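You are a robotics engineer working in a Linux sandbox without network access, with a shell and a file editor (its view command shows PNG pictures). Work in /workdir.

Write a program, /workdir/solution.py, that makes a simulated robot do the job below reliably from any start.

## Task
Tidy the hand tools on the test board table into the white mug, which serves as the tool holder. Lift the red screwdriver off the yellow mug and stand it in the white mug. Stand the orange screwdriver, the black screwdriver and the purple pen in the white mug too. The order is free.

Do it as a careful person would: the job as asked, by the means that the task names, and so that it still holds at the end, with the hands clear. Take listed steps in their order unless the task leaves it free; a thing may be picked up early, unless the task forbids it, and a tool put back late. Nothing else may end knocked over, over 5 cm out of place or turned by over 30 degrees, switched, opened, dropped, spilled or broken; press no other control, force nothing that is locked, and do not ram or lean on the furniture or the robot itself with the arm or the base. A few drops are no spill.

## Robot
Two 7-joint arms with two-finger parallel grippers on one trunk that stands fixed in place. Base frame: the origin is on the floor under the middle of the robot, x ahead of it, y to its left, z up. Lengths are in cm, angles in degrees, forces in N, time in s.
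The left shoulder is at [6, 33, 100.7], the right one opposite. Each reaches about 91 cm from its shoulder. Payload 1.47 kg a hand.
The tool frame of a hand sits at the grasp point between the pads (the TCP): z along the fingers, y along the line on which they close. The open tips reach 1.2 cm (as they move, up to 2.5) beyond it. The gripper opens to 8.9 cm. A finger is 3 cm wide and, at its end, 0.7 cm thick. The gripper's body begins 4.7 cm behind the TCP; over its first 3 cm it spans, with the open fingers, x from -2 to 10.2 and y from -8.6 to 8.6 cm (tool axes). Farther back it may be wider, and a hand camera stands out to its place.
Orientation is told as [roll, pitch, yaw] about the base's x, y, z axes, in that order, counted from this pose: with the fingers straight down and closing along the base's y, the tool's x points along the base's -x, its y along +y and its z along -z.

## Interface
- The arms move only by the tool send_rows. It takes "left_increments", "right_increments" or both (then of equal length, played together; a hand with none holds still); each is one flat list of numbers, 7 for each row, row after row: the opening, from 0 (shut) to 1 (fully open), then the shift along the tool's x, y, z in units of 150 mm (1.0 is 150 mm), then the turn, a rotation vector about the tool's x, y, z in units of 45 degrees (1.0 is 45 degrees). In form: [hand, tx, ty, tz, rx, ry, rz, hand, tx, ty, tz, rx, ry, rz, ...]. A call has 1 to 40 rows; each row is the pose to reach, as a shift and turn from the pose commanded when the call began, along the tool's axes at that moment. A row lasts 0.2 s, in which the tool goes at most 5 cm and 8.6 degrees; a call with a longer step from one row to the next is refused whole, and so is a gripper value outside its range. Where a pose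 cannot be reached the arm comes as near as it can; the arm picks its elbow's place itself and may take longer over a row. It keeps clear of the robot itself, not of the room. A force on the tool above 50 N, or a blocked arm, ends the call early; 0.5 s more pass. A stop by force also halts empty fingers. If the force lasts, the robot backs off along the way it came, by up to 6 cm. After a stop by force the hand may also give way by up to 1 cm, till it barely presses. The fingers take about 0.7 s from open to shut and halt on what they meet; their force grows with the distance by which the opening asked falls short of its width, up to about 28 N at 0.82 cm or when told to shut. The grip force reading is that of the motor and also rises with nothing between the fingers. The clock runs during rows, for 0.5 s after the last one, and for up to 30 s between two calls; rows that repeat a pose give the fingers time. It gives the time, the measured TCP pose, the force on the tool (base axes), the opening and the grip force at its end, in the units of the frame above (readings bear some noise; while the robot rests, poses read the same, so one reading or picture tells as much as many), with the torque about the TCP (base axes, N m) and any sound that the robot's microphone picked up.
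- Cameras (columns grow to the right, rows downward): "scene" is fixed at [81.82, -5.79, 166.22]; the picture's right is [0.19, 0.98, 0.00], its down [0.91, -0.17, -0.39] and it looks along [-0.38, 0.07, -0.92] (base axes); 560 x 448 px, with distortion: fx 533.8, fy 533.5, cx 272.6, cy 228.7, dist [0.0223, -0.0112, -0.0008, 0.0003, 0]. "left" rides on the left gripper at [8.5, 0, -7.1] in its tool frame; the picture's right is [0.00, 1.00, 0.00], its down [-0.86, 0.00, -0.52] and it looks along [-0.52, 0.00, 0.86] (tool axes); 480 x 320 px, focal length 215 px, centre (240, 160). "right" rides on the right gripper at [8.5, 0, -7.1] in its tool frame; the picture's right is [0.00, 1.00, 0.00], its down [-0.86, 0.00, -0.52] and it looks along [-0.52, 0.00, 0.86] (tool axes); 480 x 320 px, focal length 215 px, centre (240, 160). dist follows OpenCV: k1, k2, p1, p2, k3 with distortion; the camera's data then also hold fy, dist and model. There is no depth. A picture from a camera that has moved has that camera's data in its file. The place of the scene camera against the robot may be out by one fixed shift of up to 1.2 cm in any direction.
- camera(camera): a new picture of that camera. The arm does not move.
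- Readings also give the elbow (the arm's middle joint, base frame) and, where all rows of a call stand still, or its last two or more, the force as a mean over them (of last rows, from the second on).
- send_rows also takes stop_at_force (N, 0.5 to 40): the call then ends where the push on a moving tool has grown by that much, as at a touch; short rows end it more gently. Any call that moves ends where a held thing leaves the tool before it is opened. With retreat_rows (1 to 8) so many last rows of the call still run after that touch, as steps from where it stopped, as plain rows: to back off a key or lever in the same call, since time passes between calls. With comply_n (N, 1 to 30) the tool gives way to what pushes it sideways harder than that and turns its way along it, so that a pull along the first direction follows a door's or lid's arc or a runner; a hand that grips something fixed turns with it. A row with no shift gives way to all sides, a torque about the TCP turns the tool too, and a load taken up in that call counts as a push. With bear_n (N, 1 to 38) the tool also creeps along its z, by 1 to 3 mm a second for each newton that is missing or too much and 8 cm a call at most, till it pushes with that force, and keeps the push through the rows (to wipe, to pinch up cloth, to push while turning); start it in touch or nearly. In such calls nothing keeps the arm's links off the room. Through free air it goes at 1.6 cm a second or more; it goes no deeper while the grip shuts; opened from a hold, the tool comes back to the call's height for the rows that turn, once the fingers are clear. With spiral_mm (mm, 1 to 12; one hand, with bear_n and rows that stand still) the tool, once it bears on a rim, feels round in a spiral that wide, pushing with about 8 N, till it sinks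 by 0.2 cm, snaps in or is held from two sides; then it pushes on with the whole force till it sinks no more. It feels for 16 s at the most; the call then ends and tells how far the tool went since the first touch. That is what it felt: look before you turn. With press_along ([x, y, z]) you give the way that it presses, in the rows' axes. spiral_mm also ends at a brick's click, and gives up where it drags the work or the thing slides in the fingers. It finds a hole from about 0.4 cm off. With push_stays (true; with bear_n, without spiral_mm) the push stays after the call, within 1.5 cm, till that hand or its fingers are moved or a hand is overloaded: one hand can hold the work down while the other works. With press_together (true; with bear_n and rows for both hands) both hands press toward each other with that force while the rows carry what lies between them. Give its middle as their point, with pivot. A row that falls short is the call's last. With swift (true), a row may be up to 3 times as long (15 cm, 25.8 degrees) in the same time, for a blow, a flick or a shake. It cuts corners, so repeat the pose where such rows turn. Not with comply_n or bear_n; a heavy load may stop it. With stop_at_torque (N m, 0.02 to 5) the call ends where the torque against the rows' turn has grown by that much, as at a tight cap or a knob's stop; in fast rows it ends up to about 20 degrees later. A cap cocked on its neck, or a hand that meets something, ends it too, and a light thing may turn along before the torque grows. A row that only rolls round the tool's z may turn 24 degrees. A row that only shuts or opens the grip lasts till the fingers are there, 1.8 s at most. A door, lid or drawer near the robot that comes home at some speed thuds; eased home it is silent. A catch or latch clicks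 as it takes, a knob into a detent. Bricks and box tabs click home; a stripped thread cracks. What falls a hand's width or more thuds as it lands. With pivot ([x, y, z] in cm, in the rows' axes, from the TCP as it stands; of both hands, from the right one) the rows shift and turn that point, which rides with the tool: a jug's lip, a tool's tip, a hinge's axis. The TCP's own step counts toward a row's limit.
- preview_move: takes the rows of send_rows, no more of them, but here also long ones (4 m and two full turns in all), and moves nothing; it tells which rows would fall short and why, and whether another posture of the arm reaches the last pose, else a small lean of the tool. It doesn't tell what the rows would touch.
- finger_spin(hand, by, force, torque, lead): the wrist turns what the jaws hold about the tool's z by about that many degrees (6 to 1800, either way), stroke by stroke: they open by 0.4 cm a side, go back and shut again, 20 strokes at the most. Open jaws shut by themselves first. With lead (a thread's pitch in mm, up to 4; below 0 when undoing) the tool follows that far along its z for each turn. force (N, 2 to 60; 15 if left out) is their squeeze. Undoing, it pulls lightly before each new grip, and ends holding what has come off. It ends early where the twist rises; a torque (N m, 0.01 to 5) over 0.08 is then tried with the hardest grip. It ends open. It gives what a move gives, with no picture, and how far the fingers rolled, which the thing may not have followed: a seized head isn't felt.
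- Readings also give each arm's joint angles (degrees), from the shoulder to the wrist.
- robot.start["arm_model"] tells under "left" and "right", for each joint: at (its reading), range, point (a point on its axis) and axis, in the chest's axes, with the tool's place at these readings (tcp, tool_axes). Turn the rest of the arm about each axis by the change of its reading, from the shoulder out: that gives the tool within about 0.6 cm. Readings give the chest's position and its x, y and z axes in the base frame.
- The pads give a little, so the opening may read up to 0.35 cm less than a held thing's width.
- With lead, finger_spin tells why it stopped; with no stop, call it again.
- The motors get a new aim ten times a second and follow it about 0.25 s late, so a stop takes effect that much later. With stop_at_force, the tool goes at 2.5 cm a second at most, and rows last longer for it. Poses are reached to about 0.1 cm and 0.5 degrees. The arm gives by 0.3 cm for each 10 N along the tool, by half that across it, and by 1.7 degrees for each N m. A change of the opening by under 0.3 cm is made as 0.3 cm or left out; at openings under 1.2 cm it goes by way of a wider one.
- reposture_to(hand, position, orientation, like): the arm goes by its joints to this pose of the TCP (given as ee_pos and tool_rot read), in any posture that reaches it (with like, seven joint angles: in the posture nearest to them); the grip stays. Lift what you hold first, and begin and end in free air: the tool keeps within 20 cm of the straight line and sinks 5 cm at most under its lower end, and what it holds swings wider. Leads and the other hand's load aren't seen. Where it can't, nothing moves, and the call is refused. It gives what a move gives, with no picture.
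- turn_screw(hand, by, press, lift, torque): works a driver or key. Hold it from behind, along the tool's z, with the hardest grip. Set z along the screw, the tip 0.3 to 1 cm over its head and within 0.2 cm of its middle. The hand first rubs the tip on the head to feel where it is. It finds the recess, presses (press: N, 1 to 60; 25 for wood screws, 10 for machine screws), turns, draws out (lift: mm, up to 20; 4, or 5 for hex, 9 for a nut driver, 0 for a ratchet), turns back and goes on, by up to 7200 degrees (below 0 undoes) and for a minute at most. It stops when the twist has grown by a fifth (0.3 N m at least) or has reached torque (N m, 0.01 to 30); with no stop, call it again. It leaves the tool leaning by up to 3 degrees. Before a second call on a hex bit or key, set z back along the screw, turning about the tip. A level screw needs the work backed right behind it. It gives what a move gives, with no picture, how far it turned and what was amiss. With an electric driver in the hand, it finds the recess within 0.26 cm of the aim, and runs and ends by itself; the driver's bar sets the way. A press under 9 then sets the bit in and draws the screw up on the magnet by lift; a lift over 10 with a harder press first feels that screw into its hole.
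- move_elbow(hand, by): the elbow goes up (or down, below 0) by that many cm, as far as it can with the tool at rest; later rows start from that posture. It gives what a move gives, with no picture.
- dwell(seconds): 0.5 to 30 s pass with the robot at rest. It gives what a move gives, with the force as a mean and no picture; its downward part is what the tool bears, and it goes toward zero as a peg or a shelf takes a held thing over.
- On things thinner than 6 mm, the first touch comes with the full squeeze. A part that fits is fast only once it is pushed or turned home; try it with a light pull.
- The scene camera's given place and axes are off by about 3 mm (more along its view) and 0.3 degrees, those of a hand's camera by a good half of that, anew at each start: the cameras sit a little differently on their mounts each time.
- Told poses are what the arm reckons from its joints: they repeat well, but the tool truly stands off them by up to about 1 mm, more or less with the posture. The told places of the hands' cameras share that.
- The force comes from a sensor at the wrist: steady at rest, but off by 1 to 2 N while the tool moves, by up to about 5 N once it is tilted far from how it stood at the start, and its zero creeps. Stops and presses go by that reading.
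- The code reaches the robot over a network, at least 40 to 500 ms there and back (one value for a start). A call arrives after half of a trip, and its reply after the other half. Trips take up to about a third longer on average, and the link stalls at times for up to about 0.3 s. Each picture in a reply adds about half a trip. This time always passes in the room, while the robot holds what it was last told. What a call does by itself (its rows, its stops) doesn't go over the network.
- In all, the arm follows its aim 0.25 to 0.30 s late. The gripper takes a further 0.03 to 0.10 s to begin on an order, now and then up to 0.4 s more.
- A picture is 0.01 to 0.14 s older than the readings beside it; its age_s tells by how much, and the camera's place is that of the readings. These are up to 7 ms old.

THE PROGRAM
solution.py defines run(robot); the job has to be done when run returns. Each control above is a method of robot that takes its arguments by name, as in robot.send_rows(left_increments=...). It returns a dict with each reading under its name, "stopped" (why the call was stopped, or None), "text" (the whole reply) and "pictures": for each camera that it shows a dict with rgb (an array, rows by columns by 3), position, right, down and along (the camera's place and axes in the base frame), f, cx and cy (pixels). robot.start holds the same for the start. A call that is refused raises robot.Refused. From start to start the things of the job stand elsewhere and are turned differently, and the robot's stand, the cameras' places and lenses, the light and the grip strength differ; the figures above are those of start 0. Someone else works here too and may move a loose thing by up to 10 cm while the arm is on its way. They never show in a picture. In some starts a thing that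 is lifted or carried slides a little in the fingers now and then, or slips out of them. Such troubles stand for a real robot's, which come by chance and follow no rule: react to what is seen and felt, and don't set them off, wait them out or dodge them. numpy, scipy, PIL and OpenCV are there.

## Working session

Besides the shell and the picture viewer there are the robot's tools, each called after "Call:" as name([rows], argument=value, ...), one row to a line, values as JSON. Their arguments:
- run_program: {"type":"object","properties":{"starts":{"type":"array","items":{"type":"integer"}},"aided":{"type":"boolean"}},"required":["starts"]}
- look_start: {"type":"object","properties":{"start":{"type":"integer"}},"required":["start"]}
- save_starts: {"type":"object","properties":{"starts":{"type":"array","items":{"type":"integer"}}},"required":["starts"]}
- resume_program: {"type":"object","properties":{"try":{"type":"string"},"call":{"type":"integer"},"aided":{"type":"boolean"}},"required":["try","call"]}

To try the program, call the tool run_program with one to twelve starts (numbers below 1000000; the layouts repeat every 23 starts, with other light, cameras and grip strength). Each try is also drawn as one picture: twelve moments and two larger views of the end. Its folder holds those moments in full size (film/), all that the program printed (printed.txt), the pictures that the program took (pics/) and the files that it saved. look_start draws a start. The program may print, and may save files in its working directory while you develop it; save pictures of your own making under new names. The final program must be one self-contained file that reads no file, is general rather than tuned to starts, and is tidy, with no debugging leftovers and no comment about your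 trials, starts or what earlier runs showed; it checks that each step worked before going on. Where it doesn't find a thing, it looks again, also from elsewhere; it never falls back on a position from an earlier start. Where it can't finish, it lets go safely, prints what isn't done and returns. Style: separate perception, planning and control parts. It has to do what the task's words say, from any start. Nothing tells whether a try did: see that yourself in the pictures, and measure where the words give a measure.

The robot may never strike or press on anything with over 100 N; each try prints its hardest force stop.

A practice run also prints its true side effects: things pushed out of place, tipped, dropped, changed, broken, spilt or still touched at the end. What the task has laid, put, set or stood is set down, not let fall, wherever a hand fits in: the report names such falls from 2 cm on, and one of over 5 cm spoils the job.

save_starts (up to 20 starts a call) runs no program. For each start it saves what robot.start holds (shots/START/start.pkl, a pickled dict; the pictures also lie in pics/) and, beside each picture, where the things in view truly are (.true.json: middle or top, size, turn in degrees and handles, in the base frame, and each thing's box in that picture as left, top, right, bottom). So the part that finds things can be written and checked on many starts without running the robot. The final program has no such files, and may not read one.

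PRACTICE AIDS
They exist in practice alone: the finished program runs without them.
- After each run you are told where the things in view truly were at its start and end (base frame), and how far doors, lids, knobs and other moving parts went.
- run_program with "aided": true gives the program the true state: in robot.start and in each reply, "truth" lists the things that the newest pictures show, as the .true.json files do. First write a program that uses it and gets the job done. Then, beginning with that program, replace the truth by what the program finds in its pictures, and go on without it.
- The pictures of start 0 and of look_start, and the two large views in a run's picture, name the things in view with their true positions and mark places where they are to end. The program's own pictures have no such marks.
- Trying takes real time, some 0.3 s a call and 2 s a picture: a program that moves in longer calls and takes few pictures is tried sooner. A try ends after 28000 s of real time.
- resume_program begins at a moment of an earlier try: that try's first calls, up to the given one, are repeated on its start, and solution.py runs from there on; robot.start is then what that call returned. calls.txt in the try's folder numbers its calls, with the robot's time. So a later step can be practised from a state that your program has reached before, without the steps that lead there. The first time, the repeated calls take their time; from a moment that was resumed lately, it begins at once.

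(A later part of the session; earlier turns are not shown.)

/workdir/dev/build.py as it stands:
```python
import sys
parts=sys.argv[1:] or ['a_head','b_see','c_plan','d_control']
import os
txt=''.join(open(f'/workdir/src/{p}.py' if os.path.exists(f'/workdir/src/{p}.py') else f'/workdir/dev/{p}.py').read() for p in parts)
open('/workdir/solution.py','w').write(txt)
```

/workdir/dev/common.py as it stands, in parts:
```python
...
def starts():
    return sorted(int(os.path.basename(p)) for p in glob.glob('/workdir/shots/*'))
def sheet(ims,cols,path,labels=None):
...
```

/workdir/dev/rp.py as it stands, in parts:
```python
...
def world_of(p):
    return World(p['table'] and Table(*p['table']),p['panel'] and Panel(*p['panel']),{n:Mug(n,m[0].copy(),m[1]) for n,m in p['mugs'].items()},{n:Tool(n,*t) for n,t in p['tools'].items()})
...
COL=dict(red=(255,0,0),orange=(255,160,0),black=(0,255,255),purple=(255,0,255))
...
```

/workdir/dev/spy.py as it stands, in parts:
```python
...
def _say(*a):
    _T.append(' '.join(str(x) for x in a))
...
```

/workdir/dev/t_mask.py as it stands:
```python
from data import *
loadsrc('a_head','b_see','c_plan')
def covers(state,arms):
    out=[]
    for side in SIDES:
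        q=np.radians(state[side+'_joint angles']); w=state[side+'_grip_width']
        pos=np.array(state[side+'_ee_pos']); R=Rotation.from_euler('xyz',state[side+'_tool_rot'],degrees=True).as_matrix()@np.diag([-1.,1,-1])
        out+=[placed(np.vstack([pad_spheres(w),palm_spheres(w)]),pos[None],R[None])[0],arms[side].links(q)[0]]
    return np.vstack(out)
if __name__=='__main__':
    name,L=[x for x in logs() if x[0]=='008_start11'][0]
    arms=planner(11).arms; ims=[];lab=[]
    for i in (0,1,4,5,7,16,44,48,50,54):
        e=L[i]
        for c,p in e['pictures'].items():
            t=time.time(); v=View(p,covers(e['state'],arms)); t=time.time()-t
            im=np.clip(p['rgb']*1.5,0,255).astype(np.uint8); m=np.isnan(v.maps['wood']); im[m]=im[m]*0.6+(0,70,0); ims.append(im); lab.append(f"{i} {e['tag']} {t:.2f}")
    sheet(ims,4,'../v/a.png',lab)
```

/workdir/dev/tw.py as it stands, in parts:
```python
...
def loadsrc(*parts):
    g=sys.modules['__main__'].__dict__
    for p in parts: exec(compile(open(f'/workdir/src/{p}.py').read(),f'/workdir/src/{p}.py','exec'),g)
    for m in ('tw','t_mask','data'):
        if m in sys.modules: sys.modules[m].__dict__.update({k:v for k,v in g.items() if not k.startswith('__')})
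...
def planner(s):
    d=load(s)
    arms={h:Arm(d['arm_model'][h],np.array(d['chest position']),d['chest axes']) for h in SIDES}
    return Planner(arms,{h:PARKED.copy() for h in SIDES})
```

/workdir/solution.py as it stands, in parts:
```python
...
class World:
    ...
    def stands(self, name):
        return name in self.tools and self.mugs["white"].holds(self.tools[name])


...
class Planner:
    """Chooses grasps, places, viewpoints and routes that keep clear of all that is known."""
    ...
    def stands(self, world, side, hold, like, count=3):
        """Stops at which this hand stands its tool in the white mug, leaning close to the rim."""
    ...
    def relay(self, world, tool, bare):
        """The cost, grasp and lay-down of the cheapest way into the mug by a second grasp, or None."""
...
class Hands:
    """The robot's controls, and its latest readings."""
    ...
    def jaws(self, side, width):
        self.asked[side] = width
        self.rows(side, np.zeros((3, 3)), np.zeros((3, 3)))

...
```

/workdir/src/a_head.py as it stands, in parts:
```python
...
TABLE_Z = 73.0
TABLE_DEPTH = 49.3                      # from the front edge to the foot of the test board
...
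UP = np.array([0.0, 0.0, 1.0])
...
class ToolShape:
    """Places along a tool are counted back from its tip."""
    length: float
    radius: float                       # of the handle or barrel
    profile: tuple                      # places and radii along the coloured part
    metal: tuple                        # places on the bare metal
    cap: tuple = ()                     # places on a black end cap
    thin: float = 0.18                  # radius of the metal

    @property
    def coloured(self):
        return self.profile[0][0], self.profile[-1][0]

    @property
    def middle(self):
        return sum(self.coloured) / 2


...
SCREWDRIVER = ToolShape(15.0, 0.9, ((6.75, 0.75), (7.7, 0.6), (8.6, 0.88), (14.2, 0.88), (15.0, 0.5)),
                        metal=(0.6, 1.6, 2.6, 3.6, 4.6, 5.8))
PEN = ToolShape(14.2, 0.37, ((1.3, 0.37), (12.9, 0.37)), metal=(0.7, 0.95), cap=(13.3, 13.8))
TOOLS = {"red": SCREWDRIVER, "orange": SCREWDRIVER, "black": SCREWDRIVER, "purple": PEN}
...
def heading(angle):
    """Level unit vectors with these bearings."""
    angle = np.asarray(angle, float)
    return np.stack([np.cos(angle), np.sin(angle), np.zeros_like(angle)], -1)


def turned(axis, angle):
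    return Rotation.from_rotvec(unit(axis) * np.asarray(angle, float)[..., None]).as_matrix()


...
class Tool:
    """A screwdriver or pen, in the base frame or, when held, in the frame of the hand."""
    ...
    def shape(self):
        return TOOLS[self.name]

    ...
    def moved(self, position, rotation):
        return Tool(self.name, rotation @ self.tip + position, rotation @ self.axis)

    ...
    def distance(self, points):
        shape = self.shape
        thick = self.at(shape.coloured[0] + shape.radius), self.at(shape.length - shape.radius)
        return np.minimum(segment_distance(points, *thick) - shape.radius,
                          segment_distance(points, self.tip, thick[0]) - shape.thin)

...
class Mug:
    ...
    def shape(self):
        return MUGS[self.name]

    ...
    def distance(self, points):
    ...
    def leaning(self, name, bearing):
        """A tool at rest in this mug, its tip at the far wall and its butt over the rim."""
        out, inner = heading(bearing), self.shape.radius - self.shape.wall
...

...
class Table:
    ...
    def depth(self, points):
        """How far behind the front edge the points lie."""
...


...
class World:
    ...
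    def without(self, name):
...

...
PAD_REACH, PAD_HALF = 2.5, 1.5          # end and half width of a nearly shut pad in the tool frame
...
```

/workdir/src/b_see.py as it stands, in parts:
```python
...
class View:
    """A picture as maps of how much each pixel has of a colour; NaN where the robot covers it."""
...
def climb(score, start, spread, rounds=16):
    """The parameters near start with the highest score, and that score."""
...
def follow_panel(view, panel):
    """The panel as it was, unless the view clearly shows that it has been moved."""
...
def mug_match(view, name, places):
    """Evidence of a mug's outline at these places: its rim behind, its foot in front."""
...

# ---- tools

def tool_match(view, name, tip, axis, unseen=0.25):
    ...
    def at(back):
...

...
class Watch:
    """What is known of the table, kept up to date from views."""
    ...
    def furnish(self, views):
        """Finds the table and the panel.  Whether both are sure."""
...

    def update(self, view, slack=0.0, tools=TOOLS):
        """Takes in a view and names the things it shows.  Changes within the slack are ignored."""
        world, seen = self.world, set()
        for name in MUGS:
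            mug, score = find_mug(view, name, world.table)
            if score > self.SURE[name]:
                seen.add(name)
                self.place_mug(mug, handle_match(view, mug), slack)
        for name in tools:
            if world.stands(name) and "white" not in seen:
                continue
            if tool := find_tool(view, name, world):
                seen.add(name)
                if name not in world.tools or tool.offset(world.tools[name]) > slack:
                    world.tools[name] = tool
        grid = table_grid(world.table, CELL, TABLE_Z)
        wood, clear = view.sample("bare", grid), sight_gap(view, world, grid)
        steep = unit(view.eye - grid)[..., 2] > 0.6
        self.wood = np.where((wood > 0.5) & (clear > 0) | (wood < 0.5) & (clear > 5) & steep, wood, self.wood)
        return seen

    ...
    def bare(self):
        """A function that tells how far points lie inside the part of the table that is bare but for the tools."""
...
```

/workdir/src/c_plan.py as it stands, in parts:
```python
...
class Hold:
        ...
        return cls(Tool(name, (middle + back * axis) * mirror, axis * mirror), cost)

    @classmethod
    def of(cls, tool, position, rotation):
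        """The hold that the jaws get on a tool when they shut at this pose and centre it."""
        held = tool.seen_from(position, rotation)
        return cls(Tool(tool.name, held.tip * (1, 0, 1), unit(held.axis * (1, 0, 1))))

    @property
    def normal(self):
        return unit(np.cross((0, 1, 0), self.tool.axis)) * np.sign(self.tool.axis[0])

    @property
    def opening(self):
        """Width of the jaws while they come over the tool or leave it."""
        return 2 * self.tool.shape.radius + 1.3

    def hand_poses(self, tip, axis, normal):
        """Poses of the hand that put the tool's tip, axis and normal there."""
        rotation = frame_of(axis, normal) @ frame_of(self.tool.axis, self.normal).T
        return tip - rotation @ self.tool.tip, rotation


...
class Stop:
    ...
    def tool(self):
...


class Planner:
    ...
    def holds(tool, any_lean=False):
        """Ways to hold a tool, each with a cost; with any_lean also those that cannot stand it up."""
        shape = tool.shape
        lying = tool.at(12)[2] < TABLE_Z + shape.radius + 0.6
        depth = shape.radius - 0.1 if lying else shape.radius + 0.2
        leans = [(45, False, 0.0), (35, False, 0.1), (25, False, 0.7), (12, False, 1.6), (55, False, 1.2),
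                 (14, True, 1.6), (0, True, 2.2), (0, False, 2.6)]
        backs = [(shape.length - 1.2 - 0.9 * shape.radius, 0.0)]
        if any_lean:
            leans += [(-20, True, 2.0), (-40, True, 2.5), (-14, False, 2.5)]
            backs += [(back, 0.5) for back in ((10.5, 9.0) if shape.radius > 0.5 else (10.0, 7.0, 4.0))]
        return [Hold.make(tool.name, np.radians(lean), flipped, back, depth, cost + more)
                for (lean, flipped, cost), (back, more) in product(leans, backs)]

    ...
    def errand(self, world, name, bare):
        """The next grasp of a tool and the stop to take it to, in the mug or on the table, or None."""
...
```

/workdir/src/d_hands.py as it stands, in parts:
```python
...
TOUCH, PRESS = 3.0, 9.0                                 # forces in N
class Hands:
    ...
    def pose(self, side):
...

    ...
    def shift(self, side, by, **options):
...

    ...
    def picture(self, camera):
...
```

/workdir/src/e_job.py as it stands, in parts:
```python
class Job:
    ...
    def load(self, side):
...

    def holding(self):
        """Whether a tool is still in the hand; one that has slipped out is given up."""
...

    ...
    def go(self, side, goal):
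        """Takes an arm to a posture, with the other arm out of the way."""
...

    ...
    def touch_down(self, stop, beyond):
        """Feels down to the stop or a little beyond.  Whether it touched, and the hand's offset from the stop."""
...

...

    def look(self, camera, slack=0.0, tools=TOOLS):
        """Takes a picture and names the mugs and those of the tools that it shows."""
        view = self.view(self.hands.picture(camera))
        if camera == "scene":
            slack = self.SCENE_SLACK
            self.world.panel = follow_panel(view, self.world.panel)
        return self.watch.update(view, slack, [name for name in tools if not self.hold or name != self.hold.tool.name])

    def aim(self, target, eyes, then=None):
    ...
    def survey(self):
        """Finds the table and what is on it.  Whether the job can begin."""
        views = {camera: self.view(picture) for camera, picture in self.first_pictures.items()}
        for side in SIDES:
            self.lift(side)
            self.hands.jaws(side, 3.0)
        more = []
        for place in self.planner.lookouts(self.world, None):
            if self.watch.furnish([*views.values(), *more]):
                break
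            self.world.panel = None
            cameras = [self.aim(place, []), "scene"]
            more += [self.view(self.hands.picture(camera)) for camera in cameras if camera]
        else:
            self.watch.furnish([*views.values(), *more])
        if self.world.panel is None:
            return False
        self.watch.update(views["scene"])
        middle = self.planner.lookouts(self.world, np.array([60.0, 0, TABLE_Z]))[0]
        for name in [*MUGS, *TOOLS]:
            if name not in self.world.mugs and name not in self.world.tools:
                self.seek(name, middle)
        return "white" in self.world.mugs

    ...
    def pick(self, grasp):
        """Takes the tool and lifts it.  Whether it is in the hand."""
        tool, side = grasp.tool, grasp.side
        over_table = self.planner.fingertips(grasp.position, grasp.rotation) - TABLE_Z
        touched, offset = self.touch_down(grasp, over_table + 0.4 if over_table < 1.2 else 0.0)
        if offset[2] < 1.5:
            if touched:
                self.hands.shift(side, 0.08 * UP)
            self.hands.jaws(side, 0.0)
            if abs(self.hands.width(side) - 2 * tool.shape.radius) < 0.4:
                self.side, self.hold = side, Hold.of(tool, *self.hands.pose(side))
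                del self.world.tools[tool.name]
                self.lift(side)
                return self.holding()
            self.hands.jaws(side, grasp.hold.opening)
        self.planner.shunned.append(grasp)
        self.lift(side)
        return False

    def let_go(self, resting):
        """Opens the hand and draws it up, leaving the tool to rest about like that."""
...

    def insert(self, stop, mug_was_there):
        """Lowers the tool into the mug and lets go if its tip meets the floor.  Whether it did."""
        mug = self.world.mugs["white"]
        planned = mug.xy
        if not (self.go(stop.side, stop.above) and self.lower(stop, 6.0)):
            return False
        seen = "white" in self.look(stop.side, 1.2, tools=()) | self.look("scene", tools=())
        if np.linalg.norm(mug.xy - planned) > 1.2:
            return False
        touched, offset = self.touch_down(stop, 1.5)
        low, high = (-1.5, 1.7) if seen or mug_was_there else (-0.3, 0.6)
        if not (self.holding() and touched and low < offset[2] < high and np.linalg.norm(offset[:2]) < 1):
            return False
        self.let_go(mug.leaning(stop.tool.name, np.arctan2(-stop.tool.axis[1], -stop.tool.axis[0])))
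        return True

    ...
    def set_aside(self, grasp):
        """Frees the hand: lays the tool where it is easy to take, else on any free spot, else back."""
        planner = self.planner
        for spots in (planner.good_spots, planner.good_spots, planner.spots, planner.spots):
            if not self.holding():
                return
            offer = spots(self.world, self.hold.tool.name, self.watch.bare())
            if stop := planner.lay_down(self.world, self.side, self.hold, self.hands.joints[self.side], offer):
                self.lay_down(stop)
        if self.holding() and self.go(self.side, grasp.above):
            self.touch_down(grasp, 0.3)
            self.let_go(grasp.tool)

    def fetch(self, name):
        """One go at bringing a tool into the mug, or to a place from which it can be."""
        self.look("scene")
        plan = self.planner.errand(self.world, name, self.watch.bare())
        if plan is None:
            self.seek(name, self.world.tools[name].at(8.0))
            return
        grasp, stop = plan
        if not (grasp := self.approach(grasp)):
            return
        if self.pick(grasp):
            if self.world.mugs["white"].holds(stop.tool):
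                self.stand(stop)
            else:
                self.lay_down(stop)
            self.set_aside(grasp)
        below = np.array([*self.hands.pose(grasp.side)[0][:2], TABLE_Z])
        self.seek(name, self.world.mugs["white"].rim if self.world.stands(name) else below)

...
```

View /workdir/v/a.png

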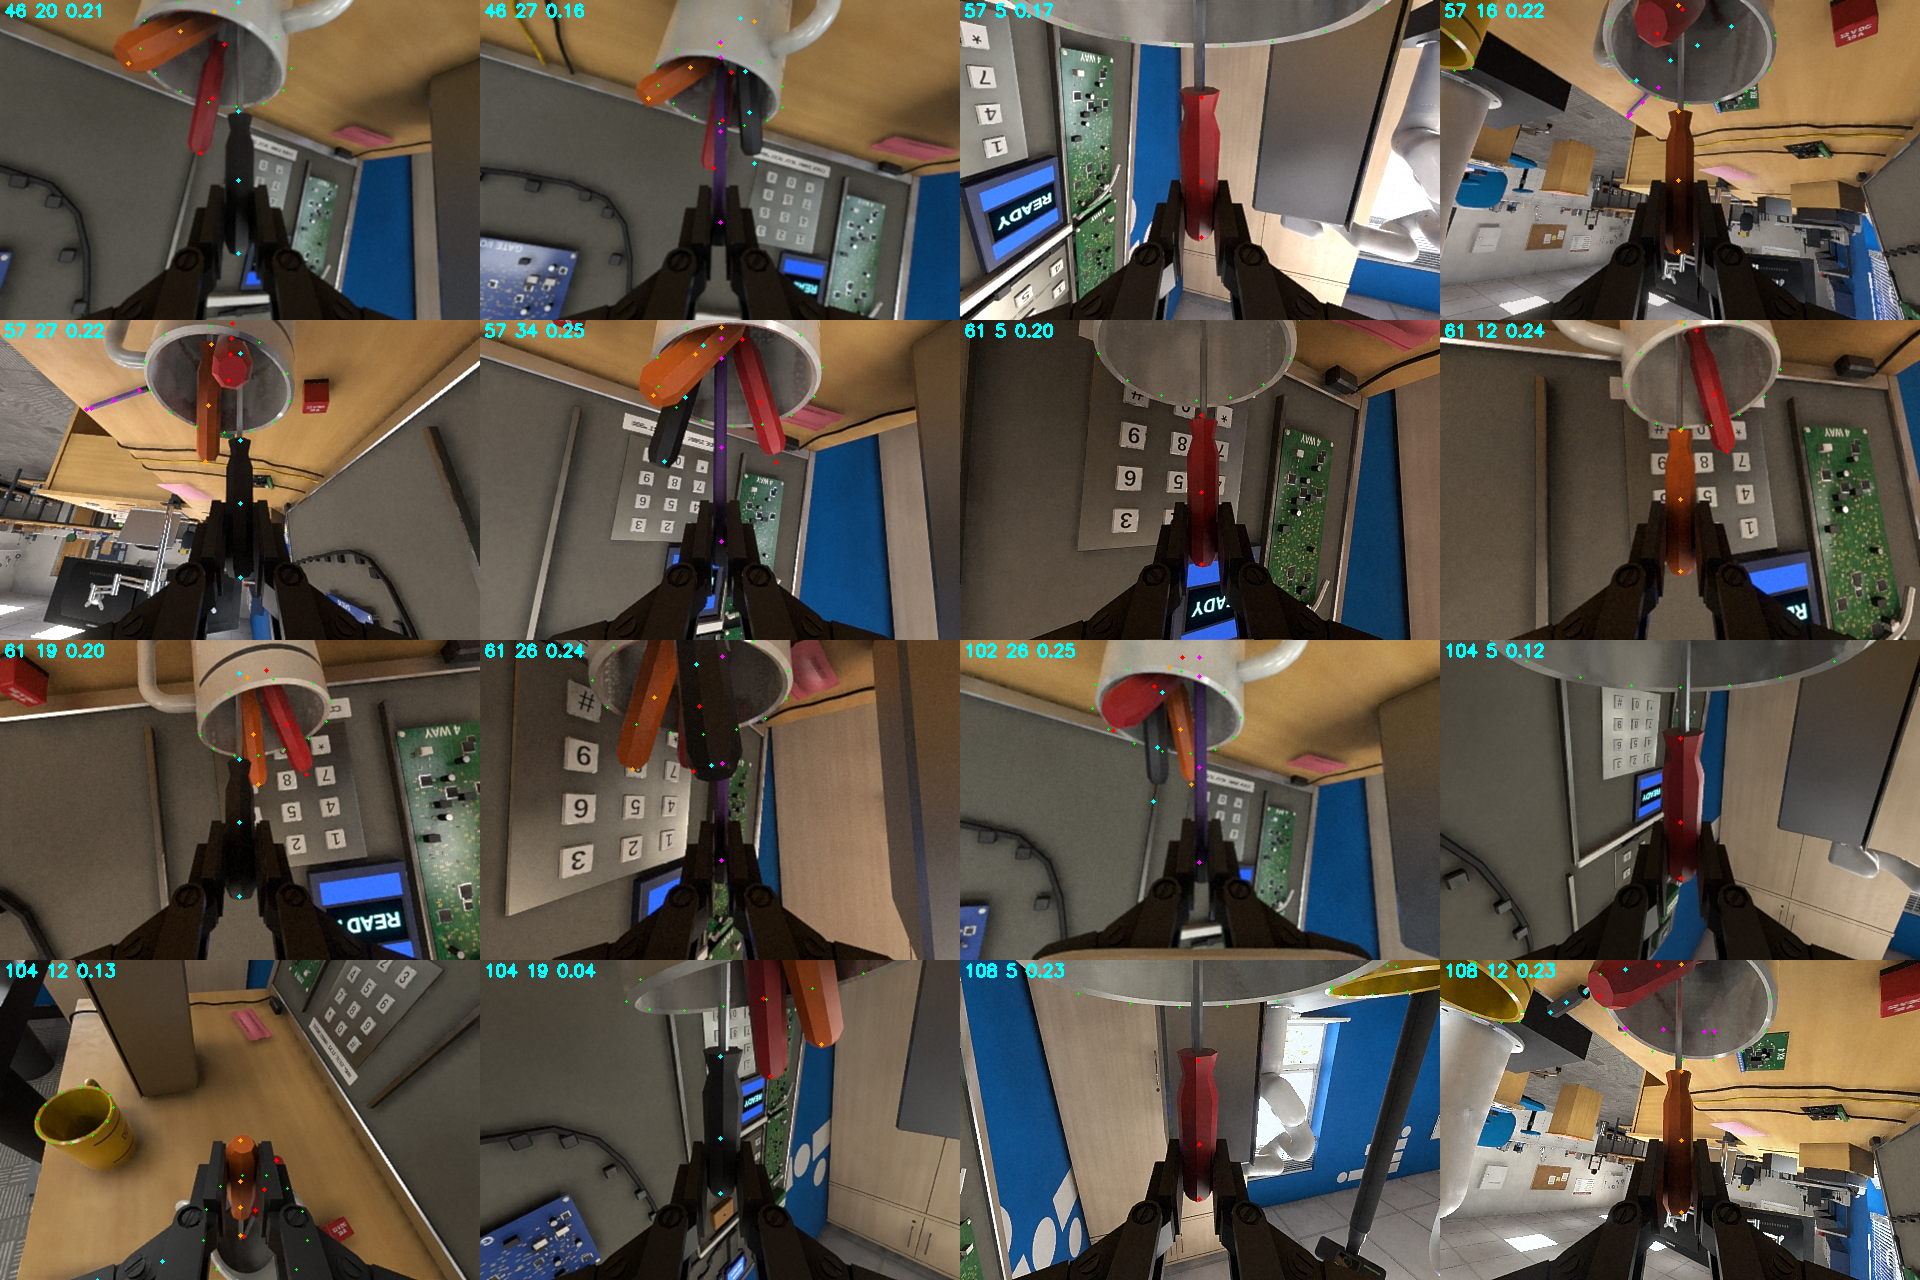

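```bash
cd /workdir; python - <<'E'
p='src/b_see.py'; s=open(p).read()
s=s.replace('''# ---- tools
''','''def mug_stayed(view, mug):
    """Whether a close view, which may show only part of the rim, has the mug where it was."""
    def score(places):
        return mug_match(view, mug.name, places) - 0.3 * np.maximum(np.linalg.norm(places - mug.xy, axis=1) - 1.2, 0)

    return climb(score, mug.xy, (0.6, 0.6), 8)[1] > 0.16


# ---- tools
''')
open(p,'w').write(s)
p='src/e_job.py'; s=open(p).read()
s=s.replace('''    def look(self, camera, slack=0.0, tools=TOOLS):
        """Takes a picture and names the mugs and those of the tools that it shows."""
        view = self.view(self.hands.picture(camera))
        if camera == "scene":
            slack = self.SCENE_SLACK
            self.world.panel = follow_panel(view, self.world.panel)
        return self.watch.update(view, slack, [name for name in tools if not self.hold or name != self.hold.tool.name])
''','''    def look(self, camera, tools=TOOLS):
        """Takes a picture and names the mugs and those of the tools that it shows."""
        view = self.view(self.hands.picture(camera))
        loose = [name for name in tools if not self.hold or name != self.hold.tool.name]
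        if camera != "scene":
            return self.watch.update(view, loose)
        self.world.panel = follow_panel(view, self.world.panel)
        return self.watch.update(view, loose, self.SCENE_SLACK)
''')
s=s.replace('self.watch.update(views["scene"])','self.watch.update(views["scene"], TOOLS)')
a=s.index('        seen = "white" in self.look(stop.side, 1.2'); b=s.index('        self.let_go(mug.leaning')
s=s[:a]+'''        seen = "white" in self.look("scene", tools=()) or mug_stayed(self.view(self.hands.picture(stop.side)), mug)
        if np.linalg.norm(mug.xy - planned) > 1.2:
            return False
        touched, offset = self.touch_down(stop, 1.5)
        lowest = -1.5 if seen or mug_was_there else -mug.shape.floor / 2        # else the tip may be on the table
        if not (self.holding() and touched and lowest < offset[2] < 1.7 and np.linalg.norm(offset[:2]) < 1):
            return False
'''+s[b:]
open(p,'w').write(s)
p='src/b_see.py'; s=open(p).read()
s=s.replace('''    def update(self, view, slack=0.0, tools=TOOLS):
        """Takes in a view and names the things it shows.  Changes within the slack are ignored."""''','''    def update(self, view, tools, slack=0.0):
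        """Names the mugs and those of the tools that a view shows, and notes changes beyond the slack."""''')
open(p,'w').write(s)
E
grep -n "update(" dev/*.py | head; cat dev/t_plan.py; cat dev/data.py
```

```text
dev/base.py:12:        s.st.update({k:v for k,v in r.items()}); return r
dev/spy.py:24:            s.state.update(r)
dev/spy.py:51:            w=spy.job.world; spy.log[-1].update(after=_plain(w),seen=r); extra=f'#{len(spy.log)-1}'
dev/t_plan.py:10:    W=Watch(); W.furnish(list(V.values())); W.update(V['scene']); w=W.world
dev/tw.py:7:        if m in sys.modules: sys.modules[m].__dict__.update({k:v for k,v in g.items() if not k.startswith('__')})
from t_mask import *
loadsrc('a_head','b_see','c_plan')
from multiprocessing import Pool
np.set_printoptions(precision=1,suppress=True,linewidth=170)
D=lambda q:np.degrees(q).round().astype(int)
def beta(g): a=g.hold.tool.axis; return np.degrees(np.arctan2(a[2],a[0]))
def one(s):
    d=load(s); P=planner(s); out=[f'{s}']
    V={c:View(p,covers(d,P.arms)) for c,p in d['pictures'].items()}
    W=Watch(); W.furnish(list(V.values())); W.update(V['scene']); w=W.world
    for c in ('left','right'):
        grid=table_grid(w.table,CELL,TABLE_Z)
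    b=W.bare()(grid); im=np.uint8(np.clip(b*30,0,255))[...,None].repeat(3,2); im[...,0]=np.maximum(im[...,0],(W.wood>.5)*80)
    for n in TOOLS:
        if n not in w.tools: out.append(n+' unseen'); continue
        for k in range(3):
            r=P.errand(w,n,W.bare())
            if not r: out.append(n+' NONE'); break
            g,p=r
            if w.mugs['white'].holds(p.tool): break
            out.append(f'{n[0]} relay {g.side[0]} b{beta(g):.0f}'); w.tools[n]=p.tool
        if not r: continue
        P.joints[SIDES[g.side=='left']]=PARKED; P.joints[g.side]=g.above
        v=P.viewpoint(w,w.mugs['white'].rim,26,[],p)
        r1=v and P.route(w,g.side,v[1],g.hold.tool)
        out.append(f'| {n[0]} {g.side[0]} b{beta(g):.0f} c{g.cost+p.cost:.1f} v'+(f'{travel(g.above,v[1]):.1f}+{travel(v[1],p.above):.1f}/{travel(g.above,p.above):.1f} r{r1 and len(r1)}' if v else 'NONE'))
        w.tools[n]=w.mugs['white'].leaning(n,np.arctan2(-p.tool.axis[1],-p.tool.axis[0])); P.joints[g.side]=p.above
    return ' '.join(out),cv2.resize(im.transpose(1,0,2),None,fx=1.5,fy=1.5)
if __name__=='__main__':
    cv2.setNumThreads(1); S=[int(a) for a in sys.argv[1:]] or [s for s in starts() if s<23]; ims=[]
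    with Pool(2) as P:
        for o,im in P.imap(one,S): print(o); ims.append(im)
    sheet(ims,4,'../v/a.png',S)
from tw import *
def logs():
    for f in sorted(glob.glob('/workdir/runs/*/log.pkl')):
        yield f.split('/')[-2], pickle.load(open(f,'rb'))
```

```bash
cd /workdir; python - <<'E'
p='src/e_job.py'; s=open(p).read()
a=s.index('        if self.holding() and self.go(self.side, grasp.above):'); b=s.index('    def fetch(')
s=s[:a]+'''        if self.holding():
            self.go(self.side, grasp.above)
        if self.holding():
            position, _ = self.hands.pose(self.side)
            if not self.hands.shift(self.side, (TABLE_Z - position[2]) * UP, step=0.4, guard=TOUCH):
                self.let_go(self.hold.tool.moved(*self.hands.pose(self.side)))

'''+s[b:]
open(p,'w').write(s)
E
cd dev; sed -i "s/W.update(V\['scene'\])/W.update(V['scene'],TOOLS)/" t_plan.py; cat > t_moved.py <<'E'
from t_mask import *
loadsrc('a_head','b_see','c_plan')
from multiprocessing import Pool
import copy as cp
np.set_printoptions(precision=1,suppress=True,linewidth=170)
def one(s):
    d=load(s); P=planner(s); rng=np.random.default_rng(s); out=[]
    V={c:View(p,covers(d,P.arms)) for c,p in d['pictures'].items()}
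    W=Watch(); W.furnish(list(V.values())); W.update(V['scene'],TOOLS); w0=W.world
    for k in range(int(sys.argv[1])):
        w=W.world=cp.deepcopy(w0); n=rng.choice(['orange','black','purple','white'])
        for _ in range(300):
            sh=rng.uniform(4,10)*heading(rng.uniform(0,7))
            if n=='white':
                m=replace(w0.mugs[n],xy=w0.mugs[n].xy+sh[:2]); pts=m.floor+m.shape.radius*heading(np.arange(12)*np.pi/6)+UP
                things=[w0.panel,w0.mugs['yellow'],*w0.tools.values()]
                if min(t.distance(pts).min() for t in things)>1.5 and w0.table.depth(pts).min()>1 and w0.table.depth(pts).max()<TABLE_DEPTH-2: w.mugs[n]=m; break
            else:
                t0=w0.tools[n]; ax=turned(UP,rng.uniform(-.5,.5))@t0.axis; t=Tool(n,t0.at(7.5)+sh+7.5*ax,ax); pts=t.at(np.linspace(0,15,16))
                things=[w0.panel,*w0.mugs.values(),*w0.without(n).tools.values()]
                if min(x.distance(pts).min() for x in things)>2.0 and w0.table.depth(pts).min()>-1: w.tools[n]=t; break
        else: continue
        todo=list(TOOLS); tries=0; log=''
        while todo and tries<9:
            tries+=1; name=todo[0]; r=P.errand(w,name,W.bare())
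            if not r: todo=todo[1:]+todo[:1]; log+=name[0]+'X '; continue
            g,p=r
            if w.mugs['white'].holds(p.tool):
                w.tools[name]=w.mugs['white'].leaning(name,np.arctan2(-p.tool.axis[1],-p.tool.axis[0])); todo.pop(0); log+=name[0]+' '
            else: w.tools[name]=p.tool; log+=name[0]+'~ '
        out.append(f'{s} {n} {sh[:2]} {log}'+(' FAIL' if todo else ''))
        if todo: pickle.dump((s,todo,_plain(w)),open(f'/tmp/fail_{s}_{k}.pkl','wb'))
    return '\n'.join(out)
def _plain(w):
    return dict(mugs={n:(m.xy.copy(),m.handle) for n,m in w.mugs.items()},tools={n:(t.tip.copy(),t.axis.copy()) for n,t in w.tools.items()},
                panel=w.panel and (w.panel.xy.copy(),w.panel.yaw),table=w.table and (w.table.inward,w.table.front))
if __name__=='__main__':
    cv2.setNumThreads(1)
    with Pool(2) as P:
        for o in P.imap(one,[s for s in starts() if s<23]): print(o,flush=True)
E
export OMP_NUM_THREADS=1; time python t_moved.py 5 > /tmp/moved.txt; wc -l /tmp/moved.txt; grep X /tmp/moved.txt
```

```text
60 /tmp/moved.txt
11 orange [3.2 4.6] r oX b~ b p oX oX oX oX  FAILmultiprocessing.pool.RemoteTraceback: 
"""
Traceback (most recent call last):
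  File "/workdir/dev/t_moved.py", line 25, in one
    tries+=1; name=todo[0]; r=P.errand(w,name,W.bare())
                              ~~~~~~~~^^^^^^^^^^^^^^^^^
  File "/workdir/src/c_plan.py", line 366, in errand
    plan = self.direct(world, world.tools[name])
                              ~~~~~~~~~~~^^^^^^
KeyError: 'red'
"""

The above exception was the direct cause of the following exception:

Traceback (most recent call last):
  File "/workdir/dev/t_moved.py", line 40, in <module>
    for o in P.imap(one,[s for s in starts() if s<23]): print(o,flush=True)
             ~~~~~~^^^^^^^^^^^^^^^^^^^^^^^^^^^^^^^^^^^
KeyError: 'red'

real	2m26.959s
user	4m44.293s
sys	0m0.901s
```

```bash
cd /workdir/dev; sed -i "s/todo=list(TOOLS); tries/todo=list(w.tools); tries/; s/n=rng.choice(\['orange','black','purple','white'\])/n=rng.choice([x for x in ['orange','black','purple','white'] if x in w.tools or x=='white'])/" t_moved.py; export OMP_NUM_THREADS=1; time python t_moved.py 9 > /tmp/moved.txt; wc -l /tmp/moved.txt; grep X /tmp/moved.txt; cut -d' ' -f1 /tmp/moved.txt | uniq -c | tr '\n' ' '
```

```text
171 /tmp/moved.txt
11 orange [3.2 4.6] r oX b~ b p oX oX oX oX  FAIL
11 orange [-0.7  4.8] r oX b~ b p oX oX oX oX  FAIL
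15 orange [ 7.  -4.6] oX b p oX oX oX oX oX oX  FAIL
21 black [2.5 9.4] r o~ o bX p~ p bX bX bX  FAIL
21 orange [5.2 2.5] r oX b~ b p~ p oX oX oX  FAIL
      9 0       9 2       9 3       9 4       9 6       9 8       9 9       9 10       9 11       9 12       9 13       9 14       9 15       9 16       9 17       9 18       9 19       9 21       9 22 
real	5m56.753s
user	11m27.656s
sys	0m1.470s
```

```bash
cd /workdir/dev; cat > t_fail.py <<'E'
from rp import *
ims=[];lab=[]
for f in sorted(glob.glob('/tmp/fail_*.pkl')):
    s,todo,p=pickle.load(open(f,'rb')); w=world_of(p); c=w.tools[todo[0]].at(8.)
    X,Y=np.meshgrid(np.arange(-18,18,.1)+c[0],np.arange(-18,18,.1)+c[1],indexing='ij'); im=np.zeros((*X.shape,3),np.uint8)
    G=lambda z:np.stack([X,Y,np.full_like(X,z)],-1)
    im[(w.table.depth(G(73))>0)&(w.table.depth(G(73))<TABLE_DEPTH)]=(90,60,30)
    im[w.panel.distance(G(80))<=0]=128
    for m in w.mugs.values(): im[m.distance(G(79))<0.05]=(255,255,255*(m.name=='white'))
    for n,t in w.tools.items(): im[t.distance(G(73.7))<0.1]=COL[n]
    ims.append(im); lab.append(f[5:]+str(c[:2].round()))
sheet(ims,5,'/workdir/v/a.png',lab)
E
python t_fail.py
```

```text
(no output)
```

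View /workdir/v/a.png

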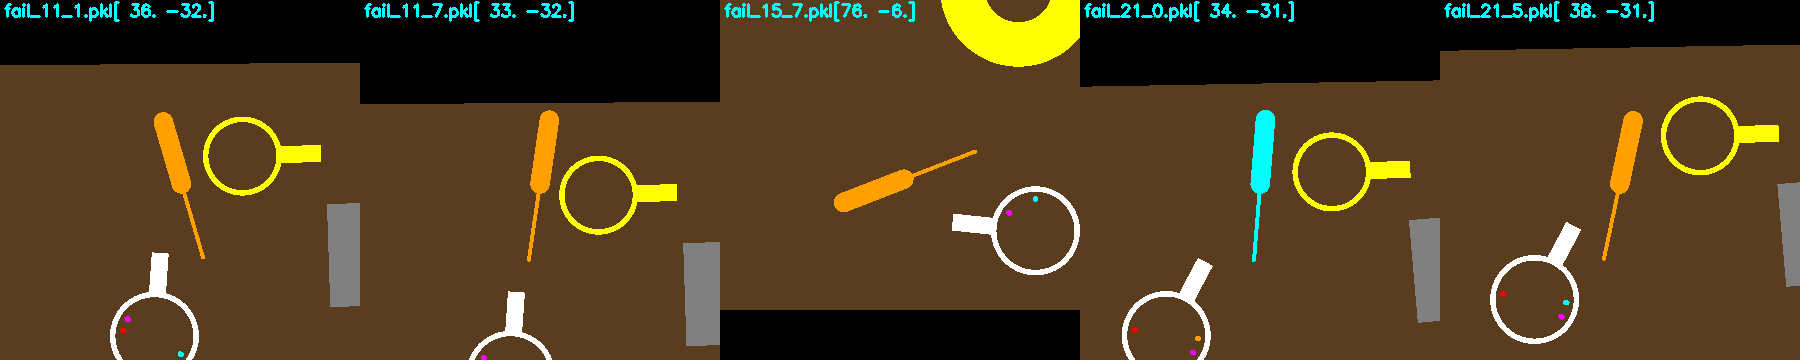

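```bash
cd /workdir; python - <<'E'
p='src/c_plan.py'; s=open(p).read()
s=s.replace('''    @property
    def opening(self):
        """Width of the jaws while they come over the tool or leave it."""
        return 2 * self.tool.shape.radius + 1.3
''','''    @property
    def width(self):
        """Of the handle or the shaft, whichever is between the pads."""
        shape = self.tool.shape
        back = (self.tool.tip - (0, 0, PAD_REACH - 1)) @ self.tool.axis
        return 2 * (shape.radius if back > shape.coloured[0] - PAD_HALF else shape.thin)

    @property
    def opening(self):
        """Width of the jaws while they come over the tool or leave it."""
        return self.width + 1.3
''')
s=s.replace('''            backs += [(back, 0.5) for back in ((10.5, 9.0) if shape.radius > 0.5 else (10.0, 7.0, 4.0))]''','''            backs += [(10.5, 0.5), (9.0, 0.5), (7.0, 0.5), (4.0, 0.5)] if shape is PEN else [
                (10.5, 0.5), (9.0, 0.5), (4.2, 4.0), (2.5, 5.0)]''')
s=s.replace('''            backs += [(10.5, 0.5), (9.0, 0.5), (7.0, 0.5), (4.0, 0.5)] if shape is PEN else [
                (10.5, 0.5), (9.0, 0.5), (4.2, 4.0), (2.5, 5.0)]''','''            backs += shape.other_grips''')
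open(p,'w').write(s)
p='src/a_head.py'; s=open(p).read()
s=s.replace('''    metal: tuple                        # places on the bare metal
''','''    metal: tuple                        # places on the bare metal
    other_grips: tuple                  # places to take it when the butt is hemmed in, and their costs
''')
s=s.replace('''metal=(0.6, 1.6, 2.6, 3.6, 4.6, 5.8))''','''metal=(0.6, 1.6, 2.6, 3.6, 4.6, 5.8),
                        other_grips=((10.5, 0.5), (9.0, 0.5), (4.2, 4.0), (2.5, 5.0)))''')
s=s.replace('''metal=(0.7, 0.95), cap=(13.3, 13.8))''','''metal=(0.7, 0.95), cap=(13.3, 13.8),
                other_grips=((10.0, 0.5), (7.0, 0.5), (4.0, 0.5)))''')
open(p,'w').write(s)
p='src/e_job.py'; s=open(p).read()
s=s.replace("abs(self.hands.width(side) - 2 * tool.shape.radius) < 0.4","abs(self.hands.width(side) - grasp.hold.width) < 0.4")
open(p,'w').write(s)
E
cd dev; cat > t_fail2.py <<'E'
from rp import *
import time
for f in sorted(glob.glob('/tmp/fail_*.pkl')):
    s,todo,p=pickle.load(open(f,'rb')); w=world_of(p); d=load(s); P=planner(s)
    V={c:View(p,covers(d,P.arms)) for c,p in d['pictures'].items()}
    W=Watch(); W.furnish(list(V.values())); W.update(V['scene'],TOOLS); W.world=w; t=time.time()
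    r=P.errand(w,todo[0],W.bare()); t=time.time()-t
    print(f,round(t,1),r and [(x.side,round(np.degrees(np.arctan2(x.hold.tool.axis[2],x.hold.tool.axis[0]))),x.hold.width,x.hold.tool.tip,round(x.cost,1)) for x in r])
E
python t_fail2.py
```

```text
/tmp/fail_11_1.pkl 0.9 None
/tmp/fail_11_7.pkl 0.9 None
/tmp/fail_15_7.pkl 0.7 None
/tmp/fail_21_0.pkl 0.9 [('right', -14, 0.36, array([4.07, 0.  , 1.03]), np.float64(8.9)), ('right', -14, 0.36, array([4.07, 0.  , 1.03]), np.float64(8.9))]
/tmp/fail_21_5.pkl 0.9 [('right', 166, 0.36, array([-4.08,  0.  ,  3.07]), np.float64(8.5)), ('right', 166, 0.36, array([-4.08,  0.  ,  3.07]), np.float64(7.2))]
```

```bash
cd /workdir/dev; cat > inject.py <<'E'

# dev only: stand-ins for disturbances, to exercise the recovery paths
_done=set(); _rng=np.random.default_rng(); _order=list(TOOLS); _rng.shuffle(_order)
_kind=dict(zip(_order,('mug','drop','tool','mug2')))
def _once(key):
    if key in _done: return False
    _done.add(key); return True
def _free_shift(job,pts_of,skip,lo=4):
    w=job.world; bare=job.watch.bare()
    for _ in range(500):
        sh=_rng.uniform(lo,10)*heading(_rng.uniform(0,7)); pts=pts_of(sh)
        things=[t for t in [w.panel,*w.mugs.values(),*w.tools.values()] if t is not skip and not(isinstance(t,Tool) and w.stands(t.name))]
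        if min(t.distance(pts).min() for t in things)>2.5 and w.table.depth(pts).min()>0: return sh
    return np.zeros(3)
_stands=Planner.stands
def _stands2(self,world,side,hold,like,count=3):
    job=Planner.job
    if job.hold and count==1 and _in.stack(0)[1].function=='stand' and _kind[hold.tool.name].startswith('mug') and _once(hold.tool.name):
        m=world.mugs['white']; sh=_free_shift(job,lambda sh:m.floor+sh+UP+m.shape.radius*heading(np.arange(12)*np.pi/6),m,2.5)
        for n,t in world.tools.items():
            if m.holds(t): world.tools[n]=replace(t,tip=t.tip+sh)
        m.xy=m.xy+sh[:2]; _say('   !INJECT mug',sh)
    return _stands(self,world,side,hold,like,count)
Planner.stands=_stands2
_errand=Planner.errand
def _errand2(self,world,name,bare):
    if _kind[name]=='tool' and _once(name):
        t=world.tools[name]; sh=_free_shift(Planner.job,lambda sh:t.at(np.arange(15.))+sh,t)
        world.tools[name]=replace(t,tip=t.tip+sh); _say('   !INJECT tool',name,sh)
    if name=='black' and _kind[name]!='tool' and _once('shaft'):
        holds=Planner.holds; Planner.holds=staticmethod(lambda tool,any_lean=False:[h for h in holds(tool,any_lean) if h.width<.5 or not any_lean])
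        r=self.relay(world,world.tools[name],bare); Planner.holds=staticmethod(holds); _say('   !INJECT shaft',bool(r))
        if r: return r[1:]
    return _errand(self,world,name,bare)
Planner.errand=_errand2
_swing=Hands.swing
def _swing2(self,side,q,poses):
    job=Planner.job; r=_swing(self,side,q,poses)
    if job.hold and _kind[job.hold.tool.name]=='drop' and _rng.random()<.5 and _once(job.hold.tool.name):
        _say('   !INJECT drop',job.hold.tool.name,self.pose(side)[0]); self.jaws(side,3.0); self.jaws(side,0.0)
    return r
Hands.swing=_swing2
_init=Job.__init__
def _init2(self,robot):
    _init(self,robot); Planner.job=self
Job.__init__=_init2
E
python build.py a_head b_see c_plan d_hands e_job spy inject; python -c "import ast;ast.parse(open('/workdir/solution.py').read())"
```

```text
(no output)
```

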